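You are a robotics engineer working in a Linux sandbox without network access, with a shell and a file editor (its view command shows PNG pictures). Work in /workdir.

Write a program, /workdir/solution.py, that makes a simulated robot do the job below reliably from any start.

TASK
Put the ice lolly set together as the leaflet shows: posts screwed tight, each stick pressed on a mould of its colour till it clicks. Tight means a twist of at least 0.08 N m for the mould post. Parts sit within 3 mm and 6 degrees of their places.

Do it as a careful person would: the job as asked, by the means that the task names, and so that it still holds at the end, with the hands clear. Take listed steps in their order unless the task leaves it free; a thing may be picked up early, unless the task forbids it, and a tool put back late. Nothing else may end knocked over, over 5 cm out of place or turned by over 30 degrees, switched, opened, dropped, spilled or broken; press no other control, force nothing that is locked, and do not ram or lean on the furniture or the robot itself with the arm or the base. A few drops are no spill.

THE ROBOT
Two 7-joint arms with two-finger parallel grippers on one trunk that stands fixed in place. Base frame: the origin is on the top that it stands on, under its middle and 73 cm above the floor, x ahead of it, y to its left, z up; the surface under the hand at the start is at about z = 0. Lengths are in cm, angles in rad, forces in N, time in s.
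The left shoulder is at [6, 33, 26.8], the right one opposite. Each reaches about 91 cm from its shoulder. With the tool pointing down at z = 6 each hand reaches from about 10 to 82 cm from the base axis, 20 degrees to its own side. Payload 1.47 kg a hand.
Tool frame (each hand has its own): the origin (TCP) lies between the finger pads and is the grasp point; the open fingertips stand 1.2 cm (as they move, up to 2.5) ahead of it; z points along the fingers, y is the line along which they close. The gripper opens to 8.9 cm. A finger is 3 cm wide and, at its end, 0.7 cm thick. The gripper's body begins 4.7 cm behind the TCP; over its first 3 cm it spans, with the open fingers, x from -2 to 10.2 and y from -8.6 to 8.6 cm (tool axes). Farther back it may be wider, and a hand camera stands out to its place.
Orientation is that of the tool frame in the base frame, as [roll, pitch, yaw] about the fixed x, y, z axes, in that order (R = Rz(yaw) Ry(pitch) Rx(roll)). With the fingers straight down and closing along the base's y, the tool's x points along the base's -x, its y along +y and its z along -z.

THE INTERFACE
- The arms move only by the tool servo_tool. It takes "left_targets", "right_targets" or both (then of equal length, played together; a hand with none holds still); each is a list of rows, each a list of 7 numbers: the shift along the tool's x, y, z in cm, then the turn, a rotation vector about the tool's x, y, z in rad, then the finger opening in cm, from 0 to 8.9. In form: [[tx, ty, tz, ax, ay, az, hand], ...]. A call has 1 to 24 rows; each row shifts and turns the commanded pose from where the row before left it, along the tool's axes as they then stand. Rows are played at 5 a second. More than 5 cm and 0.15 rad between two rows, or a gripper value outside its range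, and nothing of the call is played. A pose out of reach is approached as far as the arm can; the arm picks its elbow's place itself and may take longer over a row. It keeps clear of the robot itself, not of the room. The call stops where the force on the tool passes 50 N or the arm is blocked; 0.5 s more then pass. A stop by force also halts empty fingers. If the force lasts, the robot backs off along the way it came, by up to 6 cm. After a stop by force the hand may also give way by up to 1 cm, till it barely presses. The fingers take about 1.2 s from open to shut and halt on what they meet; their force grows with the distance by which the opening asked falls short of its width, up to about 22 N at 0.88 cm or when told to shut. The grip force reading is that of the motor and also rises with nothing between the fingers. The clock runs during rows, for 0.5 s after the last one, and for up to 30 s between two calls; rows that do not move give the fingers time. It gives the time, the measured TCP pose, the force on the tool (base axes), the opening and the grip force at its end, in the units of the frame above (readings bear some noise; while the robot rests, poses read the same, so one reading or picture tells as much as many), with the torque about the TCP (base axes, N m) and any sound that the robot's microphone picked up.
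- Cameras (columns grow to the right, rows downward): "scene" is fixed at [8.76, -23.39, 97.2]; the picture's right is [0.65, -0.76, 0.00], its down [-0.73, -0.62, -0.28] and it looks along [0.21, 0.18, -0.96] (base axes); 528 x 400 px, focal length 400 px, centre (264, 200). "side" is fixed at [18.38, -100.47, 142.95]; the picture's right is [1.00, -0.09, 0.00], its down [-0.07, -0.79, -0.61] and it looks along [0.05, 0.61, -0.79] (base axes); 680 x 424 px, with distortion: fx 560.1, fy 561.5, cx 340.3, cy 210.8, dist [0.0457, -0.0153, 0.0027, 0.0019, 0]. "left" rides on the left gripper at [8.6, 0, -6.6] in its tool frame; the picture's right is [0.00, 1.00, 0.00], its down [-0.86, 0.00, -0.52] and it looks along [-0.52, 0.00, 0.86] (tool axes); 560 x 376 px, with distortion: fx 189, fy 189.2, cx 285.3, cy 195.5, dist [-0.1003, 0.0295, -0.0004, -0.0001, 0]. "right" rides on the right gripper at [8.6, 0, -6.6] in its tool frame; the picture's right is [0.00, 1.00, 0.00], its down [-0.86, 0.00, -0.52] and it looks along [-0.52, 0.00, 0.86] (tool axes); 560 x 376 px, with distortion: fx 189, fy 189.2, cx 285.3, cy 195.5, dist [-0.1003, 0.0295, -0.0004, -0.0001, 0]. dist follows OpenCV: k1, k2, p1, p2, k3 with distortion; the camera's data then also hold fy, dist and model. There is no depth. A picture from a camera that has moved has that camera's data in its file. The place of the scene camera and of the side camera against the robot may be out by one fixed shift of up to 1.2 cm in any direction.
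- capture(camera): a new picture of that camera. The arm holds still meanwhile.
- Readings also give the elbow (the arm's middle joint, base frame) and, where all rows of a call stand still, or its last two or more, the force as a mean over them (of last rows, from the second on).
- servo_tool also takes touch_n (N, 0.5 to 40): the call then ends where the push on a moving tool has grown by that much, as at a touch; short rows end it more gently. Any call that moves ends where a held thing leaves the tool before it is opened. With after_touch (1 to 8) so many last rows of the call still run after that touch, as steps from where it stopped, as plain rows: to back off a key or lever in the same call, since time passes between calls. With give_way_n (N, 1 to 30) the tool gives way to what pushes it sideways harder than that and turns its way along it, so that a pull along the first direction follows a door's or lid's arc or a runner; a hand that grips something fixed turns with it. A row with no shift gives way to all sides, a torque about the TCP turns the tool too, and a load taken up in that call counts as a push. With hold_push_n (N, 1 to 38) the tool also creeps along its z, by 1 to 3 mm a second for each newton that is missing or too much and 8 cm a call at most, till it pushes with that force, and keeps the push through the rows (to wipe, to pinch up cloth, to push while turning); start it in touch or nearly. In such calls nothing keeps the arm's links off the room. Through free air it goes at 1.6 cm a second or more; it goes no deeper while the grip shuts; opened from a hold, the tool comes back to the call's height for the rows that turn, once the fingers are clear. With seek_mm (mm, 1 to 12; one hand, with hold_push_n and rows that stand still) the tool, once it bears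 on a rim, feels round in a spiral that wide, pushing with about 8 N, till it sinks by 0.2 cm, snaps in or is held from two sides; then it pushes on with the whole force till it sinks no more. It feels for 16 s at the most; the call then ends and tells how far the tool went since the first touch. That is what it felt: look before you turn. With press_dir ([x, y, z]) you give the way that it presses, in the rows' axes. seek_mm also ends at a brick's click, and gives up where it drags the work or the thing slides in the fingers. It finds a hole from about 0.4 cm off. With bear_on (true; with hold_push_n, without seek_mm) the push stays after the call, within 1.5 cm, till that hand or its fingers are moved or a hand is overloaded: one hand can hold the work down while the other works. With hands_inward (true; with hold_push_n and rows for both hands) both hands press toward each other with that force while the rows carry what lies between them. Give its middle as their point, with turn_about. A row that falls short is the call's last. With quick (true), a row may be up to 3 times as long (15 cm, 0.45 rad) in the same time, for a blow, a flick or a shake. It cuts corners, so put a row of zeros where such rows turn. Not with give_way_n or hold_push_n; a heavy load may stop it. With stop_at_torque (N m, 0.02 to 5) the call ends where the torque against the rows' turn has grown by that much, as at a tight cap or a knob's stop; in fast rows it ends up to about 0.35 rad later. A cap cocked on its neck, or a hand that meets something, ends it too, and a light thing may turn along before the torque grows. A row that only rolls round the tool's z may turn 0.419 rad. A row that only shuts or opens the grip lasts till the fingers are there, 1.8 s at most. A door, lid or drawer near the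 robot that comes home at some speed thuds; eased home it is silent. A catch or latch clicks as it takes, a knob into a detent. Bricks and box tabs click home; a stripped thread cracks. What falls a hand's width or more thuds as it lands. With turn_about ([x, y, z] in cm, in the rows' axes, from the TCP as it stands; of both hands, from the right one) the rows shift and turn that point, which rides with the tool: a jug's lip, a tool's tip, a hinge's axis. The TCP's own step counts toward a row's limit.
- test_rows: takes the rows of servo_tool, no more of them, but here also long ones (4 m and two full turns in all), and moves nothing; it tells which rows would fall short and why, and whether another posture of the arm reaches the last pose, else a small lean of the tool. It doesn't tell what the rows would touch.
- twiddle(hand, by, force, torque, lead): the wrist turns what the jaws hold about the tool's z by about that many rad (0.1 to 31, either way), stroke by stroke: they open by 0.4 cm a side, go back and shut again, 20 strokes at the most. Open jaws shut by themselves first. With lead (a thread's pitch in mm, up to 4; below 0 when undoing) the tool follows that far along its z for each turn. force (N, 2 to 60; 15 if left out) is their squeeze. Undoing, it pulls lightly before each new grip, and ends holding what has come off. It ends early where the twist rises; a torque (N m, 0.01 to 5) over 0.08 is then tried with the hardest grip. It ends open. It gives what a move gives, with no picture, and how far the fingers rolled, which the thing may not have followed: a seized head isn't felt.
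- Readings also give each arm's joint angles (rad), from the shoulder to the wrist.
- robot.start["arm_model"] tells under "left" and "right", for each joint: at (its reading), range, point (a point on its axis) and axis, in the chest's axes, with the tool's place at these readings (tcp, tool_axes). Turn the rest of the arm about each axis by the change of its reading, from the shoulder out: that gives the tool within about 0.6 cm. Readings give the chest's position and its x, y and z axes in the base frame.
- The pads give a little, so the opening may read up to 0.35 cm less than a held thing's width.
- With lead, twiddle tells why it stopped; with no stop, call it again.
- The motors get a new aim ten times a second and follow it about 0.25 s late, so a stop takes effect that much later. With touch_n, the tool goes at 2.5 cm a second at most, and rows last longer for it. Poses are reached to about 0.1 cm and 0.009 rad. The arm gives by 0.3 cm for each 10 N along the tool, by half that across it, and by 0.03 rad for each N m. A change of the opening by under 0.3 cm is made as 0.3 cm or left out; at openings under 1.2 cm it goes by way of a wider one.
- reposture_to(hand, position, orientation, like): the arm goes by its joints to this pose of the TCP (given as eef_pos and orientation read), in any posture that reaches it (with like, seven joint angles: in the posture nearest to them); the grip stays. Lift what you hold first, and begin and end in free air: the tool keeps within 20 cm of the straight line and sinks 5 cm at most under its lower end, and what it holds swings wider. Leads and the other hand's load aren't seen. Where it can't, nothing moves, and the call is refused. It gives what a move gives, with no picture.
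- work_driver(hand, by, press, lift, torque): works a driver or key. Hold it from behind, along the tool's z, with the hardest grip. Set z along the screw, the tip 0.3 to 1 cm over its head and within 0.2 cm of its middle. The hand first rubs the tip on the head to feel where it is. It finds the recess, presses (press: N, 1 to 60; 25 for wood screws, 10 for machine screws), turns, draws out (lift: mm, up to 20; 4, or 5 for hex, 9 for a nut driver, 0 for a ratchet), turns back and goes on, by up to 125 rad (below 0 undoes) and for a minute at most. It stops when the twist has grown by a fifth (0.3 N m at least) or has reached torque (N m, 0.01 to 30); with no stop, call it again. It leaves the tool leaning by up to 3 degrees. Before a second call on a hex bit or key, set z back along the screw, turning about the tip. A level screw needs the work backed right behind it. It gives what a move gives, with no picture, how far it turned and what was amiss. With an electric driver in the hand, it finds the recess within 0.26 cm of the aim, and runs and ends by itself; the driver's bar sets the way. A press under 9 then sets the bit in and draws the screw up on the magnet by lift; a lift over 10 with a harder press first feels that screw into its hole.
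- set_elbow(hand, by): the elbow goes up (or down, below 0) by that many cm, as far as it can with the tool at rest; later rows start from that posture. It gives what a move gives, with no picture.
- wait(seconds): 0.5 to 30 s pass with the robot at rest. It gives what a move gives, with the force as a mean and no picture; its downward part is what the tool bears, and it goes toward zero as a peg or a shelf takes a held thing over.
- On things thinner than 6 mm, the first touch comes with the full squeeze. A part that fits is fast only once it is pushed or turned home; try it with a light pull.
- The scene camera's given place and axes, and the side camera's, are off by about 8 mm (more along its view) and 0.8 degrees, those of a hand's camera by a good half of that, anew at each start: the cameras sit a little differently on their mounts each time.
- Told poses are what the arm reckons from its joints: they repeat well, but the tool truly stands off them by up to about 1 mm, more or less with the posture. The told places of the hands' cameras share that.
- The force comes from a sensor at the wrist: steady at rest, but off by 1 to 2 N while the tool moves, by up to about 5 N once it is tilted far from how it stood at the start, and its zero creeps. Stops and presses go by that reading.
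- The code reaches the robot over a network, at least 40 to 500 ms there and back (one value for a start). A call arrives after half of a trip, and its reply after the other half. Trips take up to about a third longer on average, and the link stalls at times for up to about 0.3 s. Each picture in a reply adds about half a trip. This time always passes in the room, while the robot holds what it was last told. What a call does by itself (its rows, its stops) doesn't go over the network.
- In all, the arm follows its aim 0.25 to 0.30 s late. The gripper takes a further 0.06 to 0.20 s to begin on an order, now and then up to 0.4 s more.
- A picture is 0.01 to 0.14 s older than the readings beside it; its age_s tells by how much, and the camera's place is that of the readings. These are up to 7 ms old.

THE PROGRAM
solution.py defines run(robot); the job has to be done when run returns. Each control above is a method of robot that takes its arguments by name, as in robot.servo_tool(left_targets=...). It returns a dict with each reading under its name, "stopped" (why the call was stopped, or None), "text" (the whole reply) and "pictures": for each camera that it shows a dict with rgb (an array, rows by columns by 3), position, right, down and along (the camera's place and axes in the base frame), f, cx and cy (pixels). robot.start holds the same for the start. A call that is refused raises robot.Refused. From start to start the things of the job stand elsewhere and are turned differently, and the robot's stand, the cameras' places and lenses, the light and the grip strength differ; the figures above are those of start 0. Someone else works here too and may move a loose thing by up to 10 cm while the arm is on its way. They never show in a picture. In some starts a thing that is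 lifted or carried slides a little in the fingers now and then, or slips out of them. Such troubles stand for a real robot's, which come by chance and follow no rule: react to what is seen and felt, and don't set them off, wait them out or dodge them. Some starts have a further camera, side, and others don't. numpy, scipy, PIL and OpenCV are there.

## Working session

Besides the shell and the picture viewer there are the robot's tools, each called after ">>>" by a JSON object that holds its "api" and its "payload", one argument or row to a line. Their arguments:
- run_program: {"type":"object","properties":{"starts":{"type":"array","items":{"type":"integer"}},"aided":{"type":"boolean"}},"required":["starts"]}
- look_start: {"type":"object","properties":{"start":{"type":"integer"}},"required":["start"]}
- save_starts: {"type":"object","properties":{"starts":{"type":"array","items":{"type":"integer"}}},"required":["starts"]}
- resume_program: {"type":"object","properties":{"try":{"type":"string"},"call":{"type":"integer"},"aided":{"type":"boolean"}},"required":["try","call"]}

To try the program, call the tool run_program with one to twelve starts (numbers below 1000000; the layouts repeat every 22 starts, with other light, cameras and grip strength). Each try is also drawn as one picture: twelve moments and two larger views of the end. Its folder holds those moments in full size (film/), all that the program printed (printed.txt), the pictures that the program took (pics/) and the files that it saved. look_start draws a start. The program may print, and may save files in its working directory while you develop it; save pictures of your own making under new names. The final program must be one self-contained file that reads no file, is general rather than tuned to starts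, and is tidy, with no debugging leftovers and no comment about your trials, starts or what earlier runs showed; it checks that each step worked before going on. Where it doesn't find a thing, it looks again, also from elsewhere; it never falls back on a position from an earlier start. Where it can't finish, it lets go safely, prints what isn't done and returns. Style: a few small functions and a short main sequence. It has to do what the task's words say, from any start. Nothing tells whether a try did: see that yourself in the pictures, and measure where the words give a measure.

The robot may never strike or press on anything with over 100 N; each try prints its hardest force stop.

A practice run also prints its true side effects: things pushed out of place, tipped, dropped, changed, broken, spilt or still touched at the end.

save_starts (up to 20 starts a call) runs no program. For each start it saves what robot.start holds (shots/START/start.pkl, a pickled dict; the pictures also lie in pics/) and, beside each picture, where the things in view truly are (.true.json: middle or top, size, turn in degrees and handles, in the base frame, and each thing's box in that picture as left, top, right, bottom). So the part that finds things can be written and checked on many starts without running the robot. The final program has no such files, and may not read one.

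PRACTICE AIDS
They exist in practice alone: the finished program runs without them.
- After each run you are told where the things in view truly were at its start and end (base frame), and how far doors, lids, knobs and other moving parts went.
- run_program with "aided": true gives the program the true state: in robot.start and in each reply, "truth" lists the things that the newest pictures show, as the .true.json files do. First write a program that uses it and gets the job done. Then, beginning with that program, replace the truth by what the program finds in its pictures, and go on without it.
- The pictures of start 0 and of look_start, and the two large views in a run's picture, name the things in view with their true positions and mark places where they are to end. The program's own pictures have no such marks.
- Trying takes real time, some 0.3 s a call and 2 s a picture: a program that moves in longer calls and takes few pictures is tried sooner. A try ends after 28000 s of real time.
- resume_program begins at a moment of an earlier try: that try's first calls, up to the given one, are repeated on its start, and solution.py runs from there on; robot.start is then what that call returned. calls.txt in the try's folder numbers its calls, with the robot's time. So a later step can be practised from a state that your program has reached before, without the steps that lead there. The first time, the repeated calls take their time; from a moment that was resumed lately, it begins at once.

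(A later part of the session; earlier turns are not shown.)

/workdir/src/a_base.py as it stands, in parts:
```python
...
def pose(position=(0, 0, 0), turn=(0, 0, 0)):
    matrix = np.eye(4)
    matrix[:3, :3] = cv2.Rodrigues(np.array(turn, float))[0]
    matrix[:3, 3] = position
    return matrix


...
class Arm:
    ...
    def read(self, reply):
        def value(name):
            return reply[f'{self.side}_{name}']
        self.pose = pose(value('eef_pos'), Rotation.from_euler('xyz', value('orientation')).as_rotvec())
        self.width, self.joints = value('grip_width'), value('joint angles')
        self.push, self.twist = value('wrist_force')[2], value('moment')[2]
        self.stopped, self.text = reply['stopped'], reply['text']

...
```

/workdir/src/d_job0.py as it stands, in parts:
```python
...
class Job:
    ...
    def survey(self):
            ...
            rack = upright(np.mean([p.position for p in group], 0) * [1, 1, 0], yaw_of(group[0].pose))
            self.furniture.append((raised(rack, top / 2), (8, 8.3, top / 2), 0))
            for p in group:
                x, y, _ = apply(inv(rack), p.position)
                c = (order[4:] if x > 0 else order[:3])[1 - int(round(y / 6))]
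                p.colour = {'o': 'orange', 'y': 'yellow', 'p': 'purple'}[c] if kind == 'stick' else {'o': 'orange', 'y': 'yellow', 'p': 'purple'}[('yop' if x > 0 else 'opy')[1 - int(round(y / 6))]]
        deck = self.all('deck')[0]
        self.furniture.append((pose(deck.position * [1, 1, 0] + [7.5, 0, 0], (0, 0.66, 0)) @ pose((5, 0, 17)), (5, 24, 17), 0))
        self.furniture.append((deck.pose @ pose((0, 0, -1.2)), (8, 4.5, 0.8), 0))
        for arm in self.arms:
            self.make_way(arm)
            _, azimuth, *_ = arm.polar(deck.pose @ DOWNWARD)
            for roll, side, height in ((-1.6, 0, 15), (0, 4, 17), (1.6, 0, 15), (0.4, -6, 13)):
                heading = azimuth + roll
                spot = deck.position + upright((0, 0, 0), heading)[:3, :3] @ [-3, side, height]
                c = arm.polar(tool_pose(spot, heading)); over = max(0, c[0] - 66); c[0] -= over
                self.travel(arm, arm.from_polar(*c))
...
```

View /workdir/v/a.png

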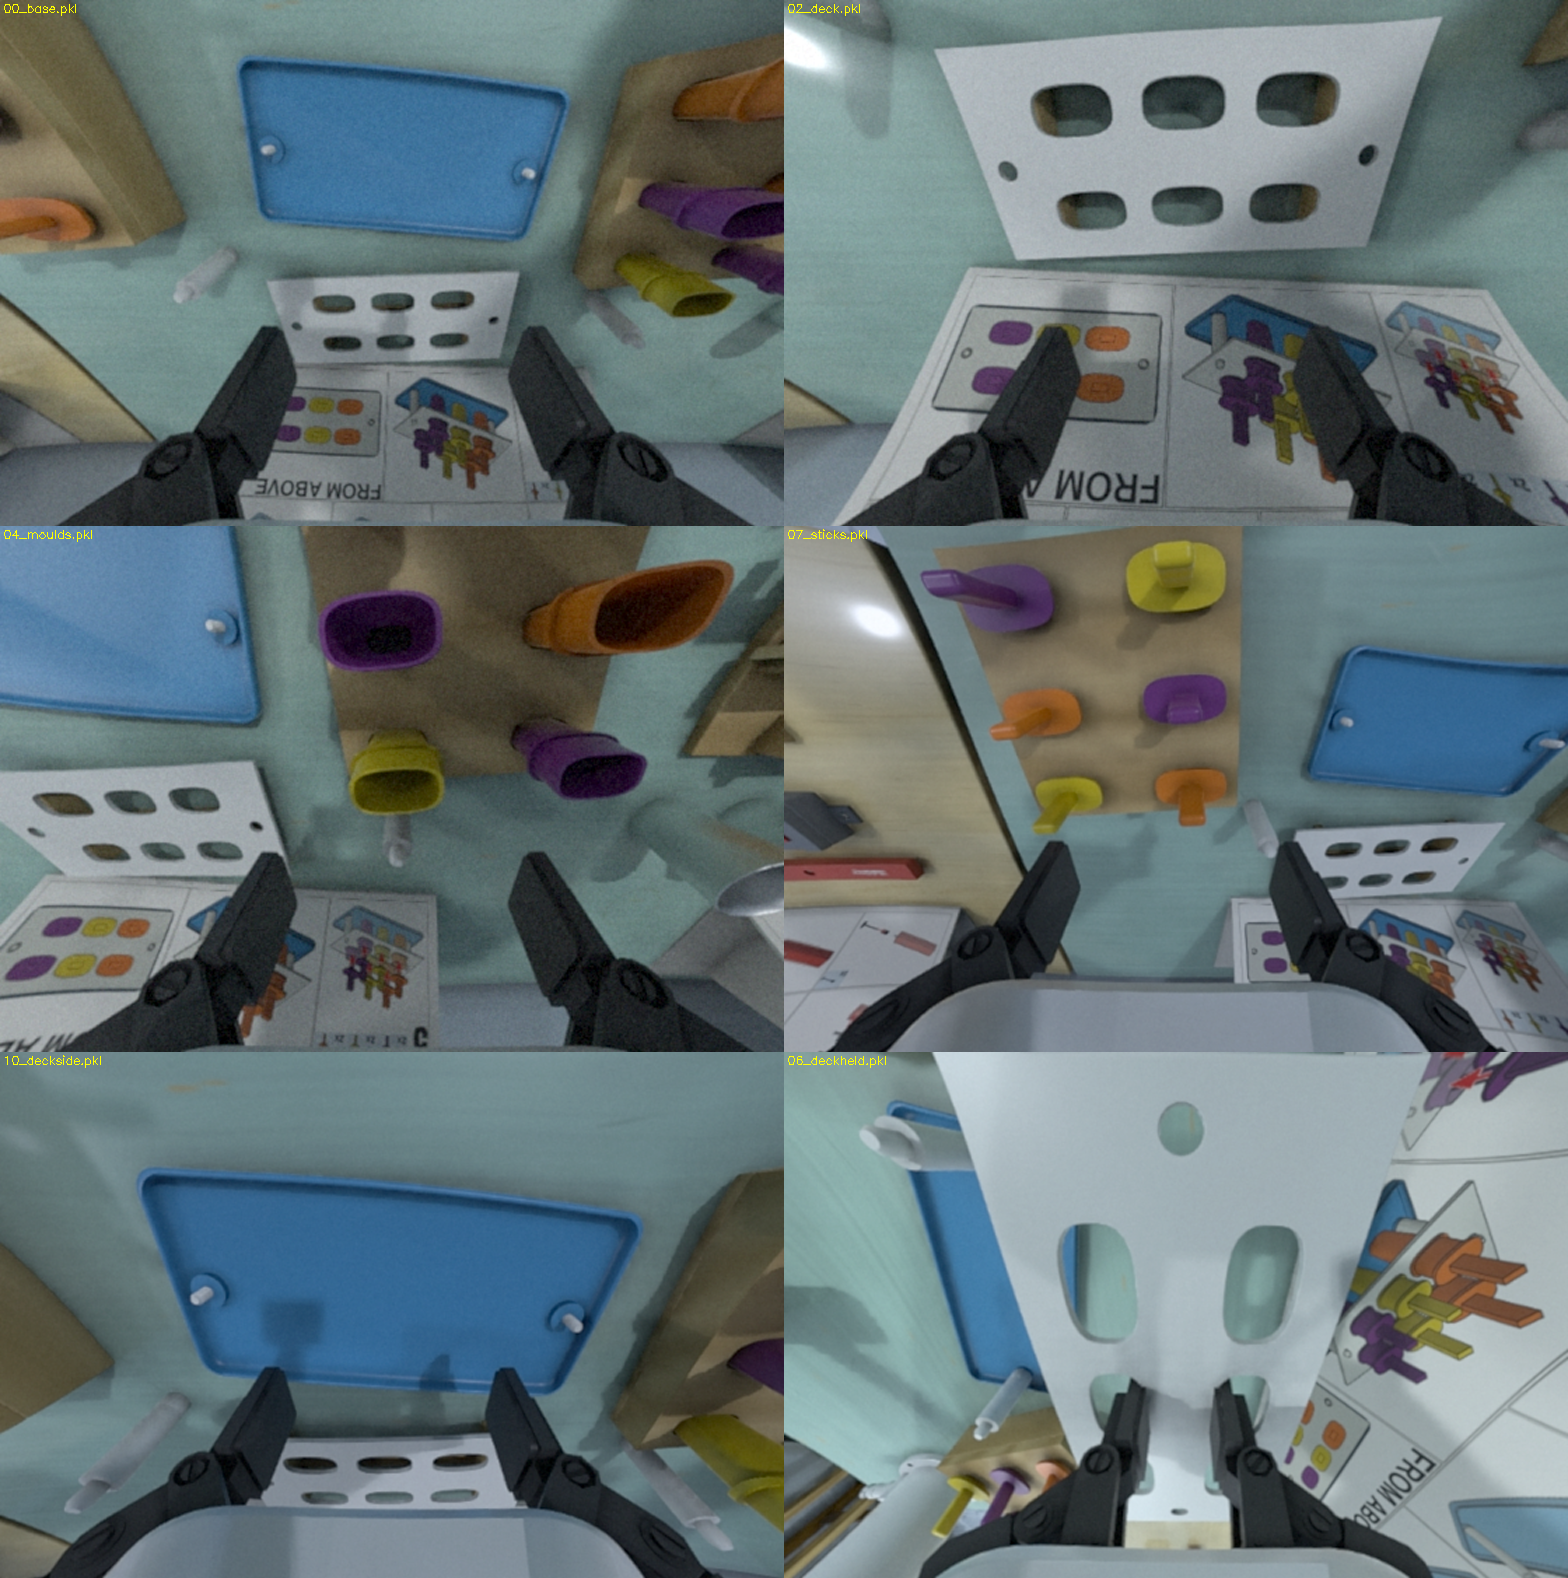

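```bash
cd /workdir && python3 - <<'E'
s=open('src/d_job0.py').read()
s=s.replace("self.furniture.append((deck.pose @ pose((0, 0, -1.2)), (8, 4.5, 0.8), 0))","self.furniture += [(deck.pose @ pose((x, 0, -1)), (1, 5, 1), 0) for x in (-7.8, 7.8)]")
open('src/d_job0.py','w').write(s)
E
cat src/a_base.py src/c_plan.py src/d_job0.py > solution.py; python3 dev/fake.py 1 2>&1 | grep -v stroke | tail -60
```

```text
   in hand 2.26 shift [0.0, 0.0, -0.0] tilt 0
   seat False -0.5
   DIFF done_mould mould by [0.0, 0.0, -0.5] yaw 0.0 tilt 0
t t: 285.2 purple mould
plan purple mould right cost 0.05 width 2.3 [53.58, 1.27, 9.64, 0.25, 0.0, -0.0] [34.02, 0.9, 10.44, 0.71, 0.0, -0.0] 196
   gripped 2.26 0.0 [-0.0, 0.0, -0.0]
   in hand 2.26 shift [0.0, 0.0, 0.0] tilt 0
   seat False -0.5
   DIFF done_mould mould by [-0.0, 0.0, -0.5] yaw 0.0 tilt 0
t t: 303.0 purple mould
plan purple mould right cost 0.12 width 2.3 [63.82, 1.21, 9.64, 0.3, 0.0, -0.0] [37.61, 0.79, 10.44, 0.81, 0.0, -0.0] 108
   gripped 2.26 0.0 [-0.0, 0.0, -0.0]
   in hand 2.26 shift [0.0, 0.0, -0.0] tilt 0
   seat False -0.5
   DIFF done_mould mould by [0.0, 0.0, -0.5] yaw 0.0 tilt 0
t t: 322.2 yellow mould
plan yellow mould right cost 0.04 width 2.3 [55.28, 1.17, 9.64, 0.35, 0.0, -0.0] [41.66, 0.89, 10.44, 0.72, 0.0, -0.0] 60
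   gripped 2.26 0.0 [-0.0, 0.0, -0.0]
   in hand 2.26 shift [0.0, 0.0, -0.0] tilt 0
   seat False -0.5
   DIFF done_mould mould by [-0.0, -0.0, -0.5] yaw 0.0 tilt 0
steady True [33.09, -0.79, 9.32, 2.4, -0.9, -0.03] [0, 0, 0, 0, 0, 0, np.float64(-1.3103448275862042)]
   held False -1.1 0.0 [0, 0, 0, 0, 0, 0, np.float64(1.7905295274234625)]
t t: 354.5 purple stick
plan purple stick right cost 0.4 width 0.8 [16.03, 0.13, 9.63, 1.78, 0.0, -0.0] [37.61, 0.79, 13.03, 0.81, 0.0, -0.0] 82
   gripped 0.8 0.0 [0.0, -0.0, -0.0]
   in hand 0.8 shift [0.0, -0.0, 0.0] tilt 0
   pressed 0.0 -0.3 ['heard: snap'] [0, 0, 0, 0, 0, 0, np.float64(-0.8127788188060459)]
   DIFF done_stick stick by [0.0, 0.0, -0.3] yaw 0.0 tilt 0
t t: 375.6 yellow stick
plan yellow stick right cost 0.05 width 0.8 [16.63, 0.68, 9.63, 1.22, 0.0, -0.0] [41.66, 0.89, 13.03, 0.72, 0.0, -0.0] 80
   gripped 0.8 0.0 [0.0, -0.0, 0.0]
   in hand 0.8 shift [0.0, -0.0, 0.0] tilt 0
   pressed 0.0 -0.3 ['heard: snap'] [0, 0, 0, 0, 0, 0, np.float64(-0.7150050772776391)]
   DIFF done_stick stick by [-0.0, -0.0, -0.3] yaw 0.0 tilt 0
t t: 394.1 orange stick
plan orange stick right cost 0.43 width 0.8 [21.97, 0.18, 9.63, -1.42, 0.0, -0.0] [46.03, 0.97, 13.03, -2.51, 0.0, -0.0] 59
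   gripped 0.8 0.0 [0.0, -0.0, 0.0]
   in hand 0.8 shift [-0.0, 0.0, 0.0] tilt 0
   pressed 0.0 -0.3 ['heard: snap'] [0, 0, 0, 0, 0, 0, np.float64(2.506426999103719)]
   DIFF done_stick stick by [-0.0, -0.0, -0.3] yaw 0.0 tilt 0
t t: 417.2 purple stick
plan purple stick right cost 0.06 width 0.8 [22.41, 0.59, 9.63, 1.31, 0.0, -0.0] [34.02, 0.9, 13.03, 0.71, 0.0, -0.0] 62
   gripped 0.8 0.0 [0.0, -0.0, 0.0]
   in hand 0.8 shift [0.0, -0.0, -0.0] tilt 0
   pressed 0.0 -0.3 ['heard: snap'] [0, 0, 0, 0, 0, 0, np.float64(-0.7075103606340138)]
   DIFF done_stick stick by [0.0, -0.0, -0.3] yaw 0.0 tilt 0
t t: 439.6 yellow stick
plan yellow stick right cost 0.11 width 0.8 [27.85, 0.22, 9.63, 1.69, 0.0, -0.0] [38.45, 0.99, 13.03, 0.61, 0.0, -0.0] 58
   gripped 0.8 0.0 [0.0, -0.0, 0.0]
   in hand 0.8 shift [0.0, -0.0, -0.0] tilt 0
   pressed 0.0 -0.3 ['heard: snap'] [0, 0, 0, 0, 0, 0, np.float64(-0.6127114510465228)]
   DIFF done_stick stick by [0.0, -0.0, -0.3] yaw 0.0 tilt 0
t t: 458.5 orange stick
plan orange stick right cost 0.53 width 0.8 [28.26, 0.53, 9.85, 1.37, 0.17, 0.06] [43.01, 1.07, 13.25, 0.54, 0.17, 0.01] 30
   gripped 0.8 0.0 [0.0, -0.0, 0.0]
   in hand 0.8 shift [0.0, -0.0, 0.0] tilt 0
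   pressed 0.0 -0.3 ['heard: snap'] [0, 0, 0, 0, 0, 0, np.float64(-0.5960495502484386)]
   DIFF done_stick stick by [0.0, -0.0, -0.3] yaw 0.0 tilt 0
sim 484.29999999999995 calls 245 cpu 2.1217806339263916
```

```bash
cd /workdir && python3 dev/fake.py $(seq 0 21) > /tmp/fk.txt 2>&1; grep -E "=====|TROUBLE|Trouble|Error|^sim|span" /tmp/fk.txt; grep "^plan" /tmp/fk.txt | awk '{for(i=1;i<=NF;i++) if($i=="cost" && $(i+1)>0.9) print}' | head -80
```

```text
===== 0
   span 2.0 r 47.69
   span 2.0 r 30.54
sim 467.09999999999974 calls 241 cpu 1.9876160621643066
===== 1
   span 2.0 r 49.74
   span 2.0 r 48.18
sim 484.29999999999995 calls 245 cpu 1.8827788829803467
===== 2
   span 2.0 r 45.09
   span 2.0 r 28.18
sim 465.4999999999998 calls 241 cpu 1.9242799282073975
===== 3
   span 2.0 r 22.52
   span 2.0 r 36.98
sim 486.39999999999975 calls 244 cpu 2.101564884185791
===== 4
   span 2.0 r 36.5
   span 2.0 r 25.03
sim 471.49999999999955 calls 243 cpu 2.3828859329223633
===== 5
   span 2.0 r 19.96
   span 2.0 r 30.67
sim 485.89999999999975 calls 251 cpu 2.2066121101379395
===== 6
   span 2.0 r 30.38
   span 2.0 r 23.3
sim 484.3999999999997 calls 246 cpu 2.345149517059326
===== 7
   span 2.0 r 27.08
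   span 2.0 r 17.7
sim 471.70000000000005 calls 243 cpu 2.120429754257202
===== 8
   span 2.0 r 18.76
   span 2.0 r 22.67
sim 477.69999999999993 calls 243 cpu 2.1407668590545654
===== 9
   span 2.0 r 35.26
   span 2.0 r 23.45
sim 469.1999999999998 calls 242 cpu 2.1416709423065186
===== 10
   span 2.0 r 19.95
   span 2.0 r 18.79
sim 482.1999999999998 calls 248 cpu 2.4261648654937744
===== 11
   span 2.0 r 27.93
   span 2.0 r 45.38
sim 457.59999999999974 calls 240 cpu 2.5018224716186523
===== 12
   span 2.0 r 24.01
   span 1.0 r 14.56
sim 502.9 calls 255 cpu 2.350590467453003
===== 13
   span 2.0 r 26.86
   span 1.2 r 14.98
sim 478.6999999999999 calls 249 cpu 2.232943296432495
===== 14
   span 2.0 r 48.26
   span 2.0 r 32.79
sim 487.79999999999984 calls 254 cpu 2.3564517498016357
===== 15
   span 2.0 r 37.24
   span 2.0 r 25.49
sim 466.49999999999994 calls 241 cpu 2.2260382175445557
===== 16
   span 2.0 r 21.54
   span 2.0 r 35.65
sim 469.69999999999993 calls 241 cpu 2.189333438873291
===== 17
   span 2.0 r 30.17
   span 2.0 r 49.84
sim 512.8 calls 254 cpu 2.1853930950164795
===== 18
   span 2.0 r 34.94
   span 2.0 r 22.0
sim 467.5 calls 241 cpu 2.2017526626586914
===== 19
   span 2.0 r 30.1
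   span 2.0 r 47.38
sim 481.8999999999999 calls 253 cpu 2.273689031600952
===== 20
   span 2.0 r 49.91
   span 2.0 r 30.15
sim 483.9999999999997 calls 244 cpu 2.179413080215454
===== 21
   span 2.0 r 37.29
   span 2.0 r 20.75
sim 473.7 calls 247 cpu 2.187861442565918
plan purple stick right cost 1.41 width 1.6 [13.31, -0.07, 9.87, 0.14, -0.01, 0.17] [35.64, 0.83, 13.27, -0.92, 0.02, 0.17] 21
plan orange mould right cost 0.91 width 4.5 [30.37, 1.4, 9.48, -1.29, 0.0, -0.0] [25.96, 0.76, 10.28, -0.67, 0.0, -0.0] 8
plan yellow mould right cost 0.92 width 4.5 [27.93, 0.67, 9.71, -0.62, -0.01, 0.17] [14.21, -0.15, 10.51, 0.08, 0.01, 0.17] 31
plan yellow stick right cost 0.95 width 1.6 [32.81, -1.26, 9.87, 1.12, 0.02, 0.17] [14.24, -0.15, 13.27, 0.08, 0.01, 0.17] 20
plan post right cost 2.36 width 1.9 [37.97, -0.36, 6.5, -2.28, 0.0, -0.0] [14.56, 0.57, 7.3, -2.14, 0.0, -0.0] 42
plan orange stick right cost 2.38 width 0.8 [31.87, -1.18, 9.96, -0.28, -0.78, -0.08] [12.7, 0.18, 13.36, 1.92, 0.68, 0.39] 2
plan post right cost 2.19 width 1.9 [41.2, -0.2, 6.5, -0.52, 0.0, -0.0] [14.98, 0.0, 7.3, -0.7, 0.0, -0.0] 42
plan yellow stick right cost 2.26 width 1.6 [13.01, 0.11, 10.01, 0.12, -0.08, 0.34] [29.81, 0.89, 13.41, -0.75, -0.05, 0.35] 8
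plan yellow mould left cost 1.56 width 4.5 [11.88, -0.01, 9.85, -0.25, 0.09, 0.34] [38.45, -0.99, 10.65, 0.4, 0.2, 0.29] 32
plan purple stick right cost 2.31 width 1.6 [11.34, -0.02, 10.01, -0.1, 0.04, 0.35] [34.92, 1.19, 13.41, 1.36, -0.2, -0.29] 4
plan yellow stick right cost 1.26 width 1.6 [14.91, 0.34, 9.87, 0.08, -0.07, 0.16] [38.48, 0.99, 13.27, -0.99, 0.0, 0.17] 37
plan yellow mould right cost 1.87 width 2.3 [65.67, 1.41, 9.97, 0.13, 0.78, -0.03] [39.25, 1.04, 10.77, 0.01, 0.68, -0.39] 12
plan yellow stick right cost 1.26 width 1.6 [13.67, 0.25, 9.87, 0.31, -0.09, 0.15] [40.29, 1.18, 13.27, 1.44, -0.09, -0.15] 24
```

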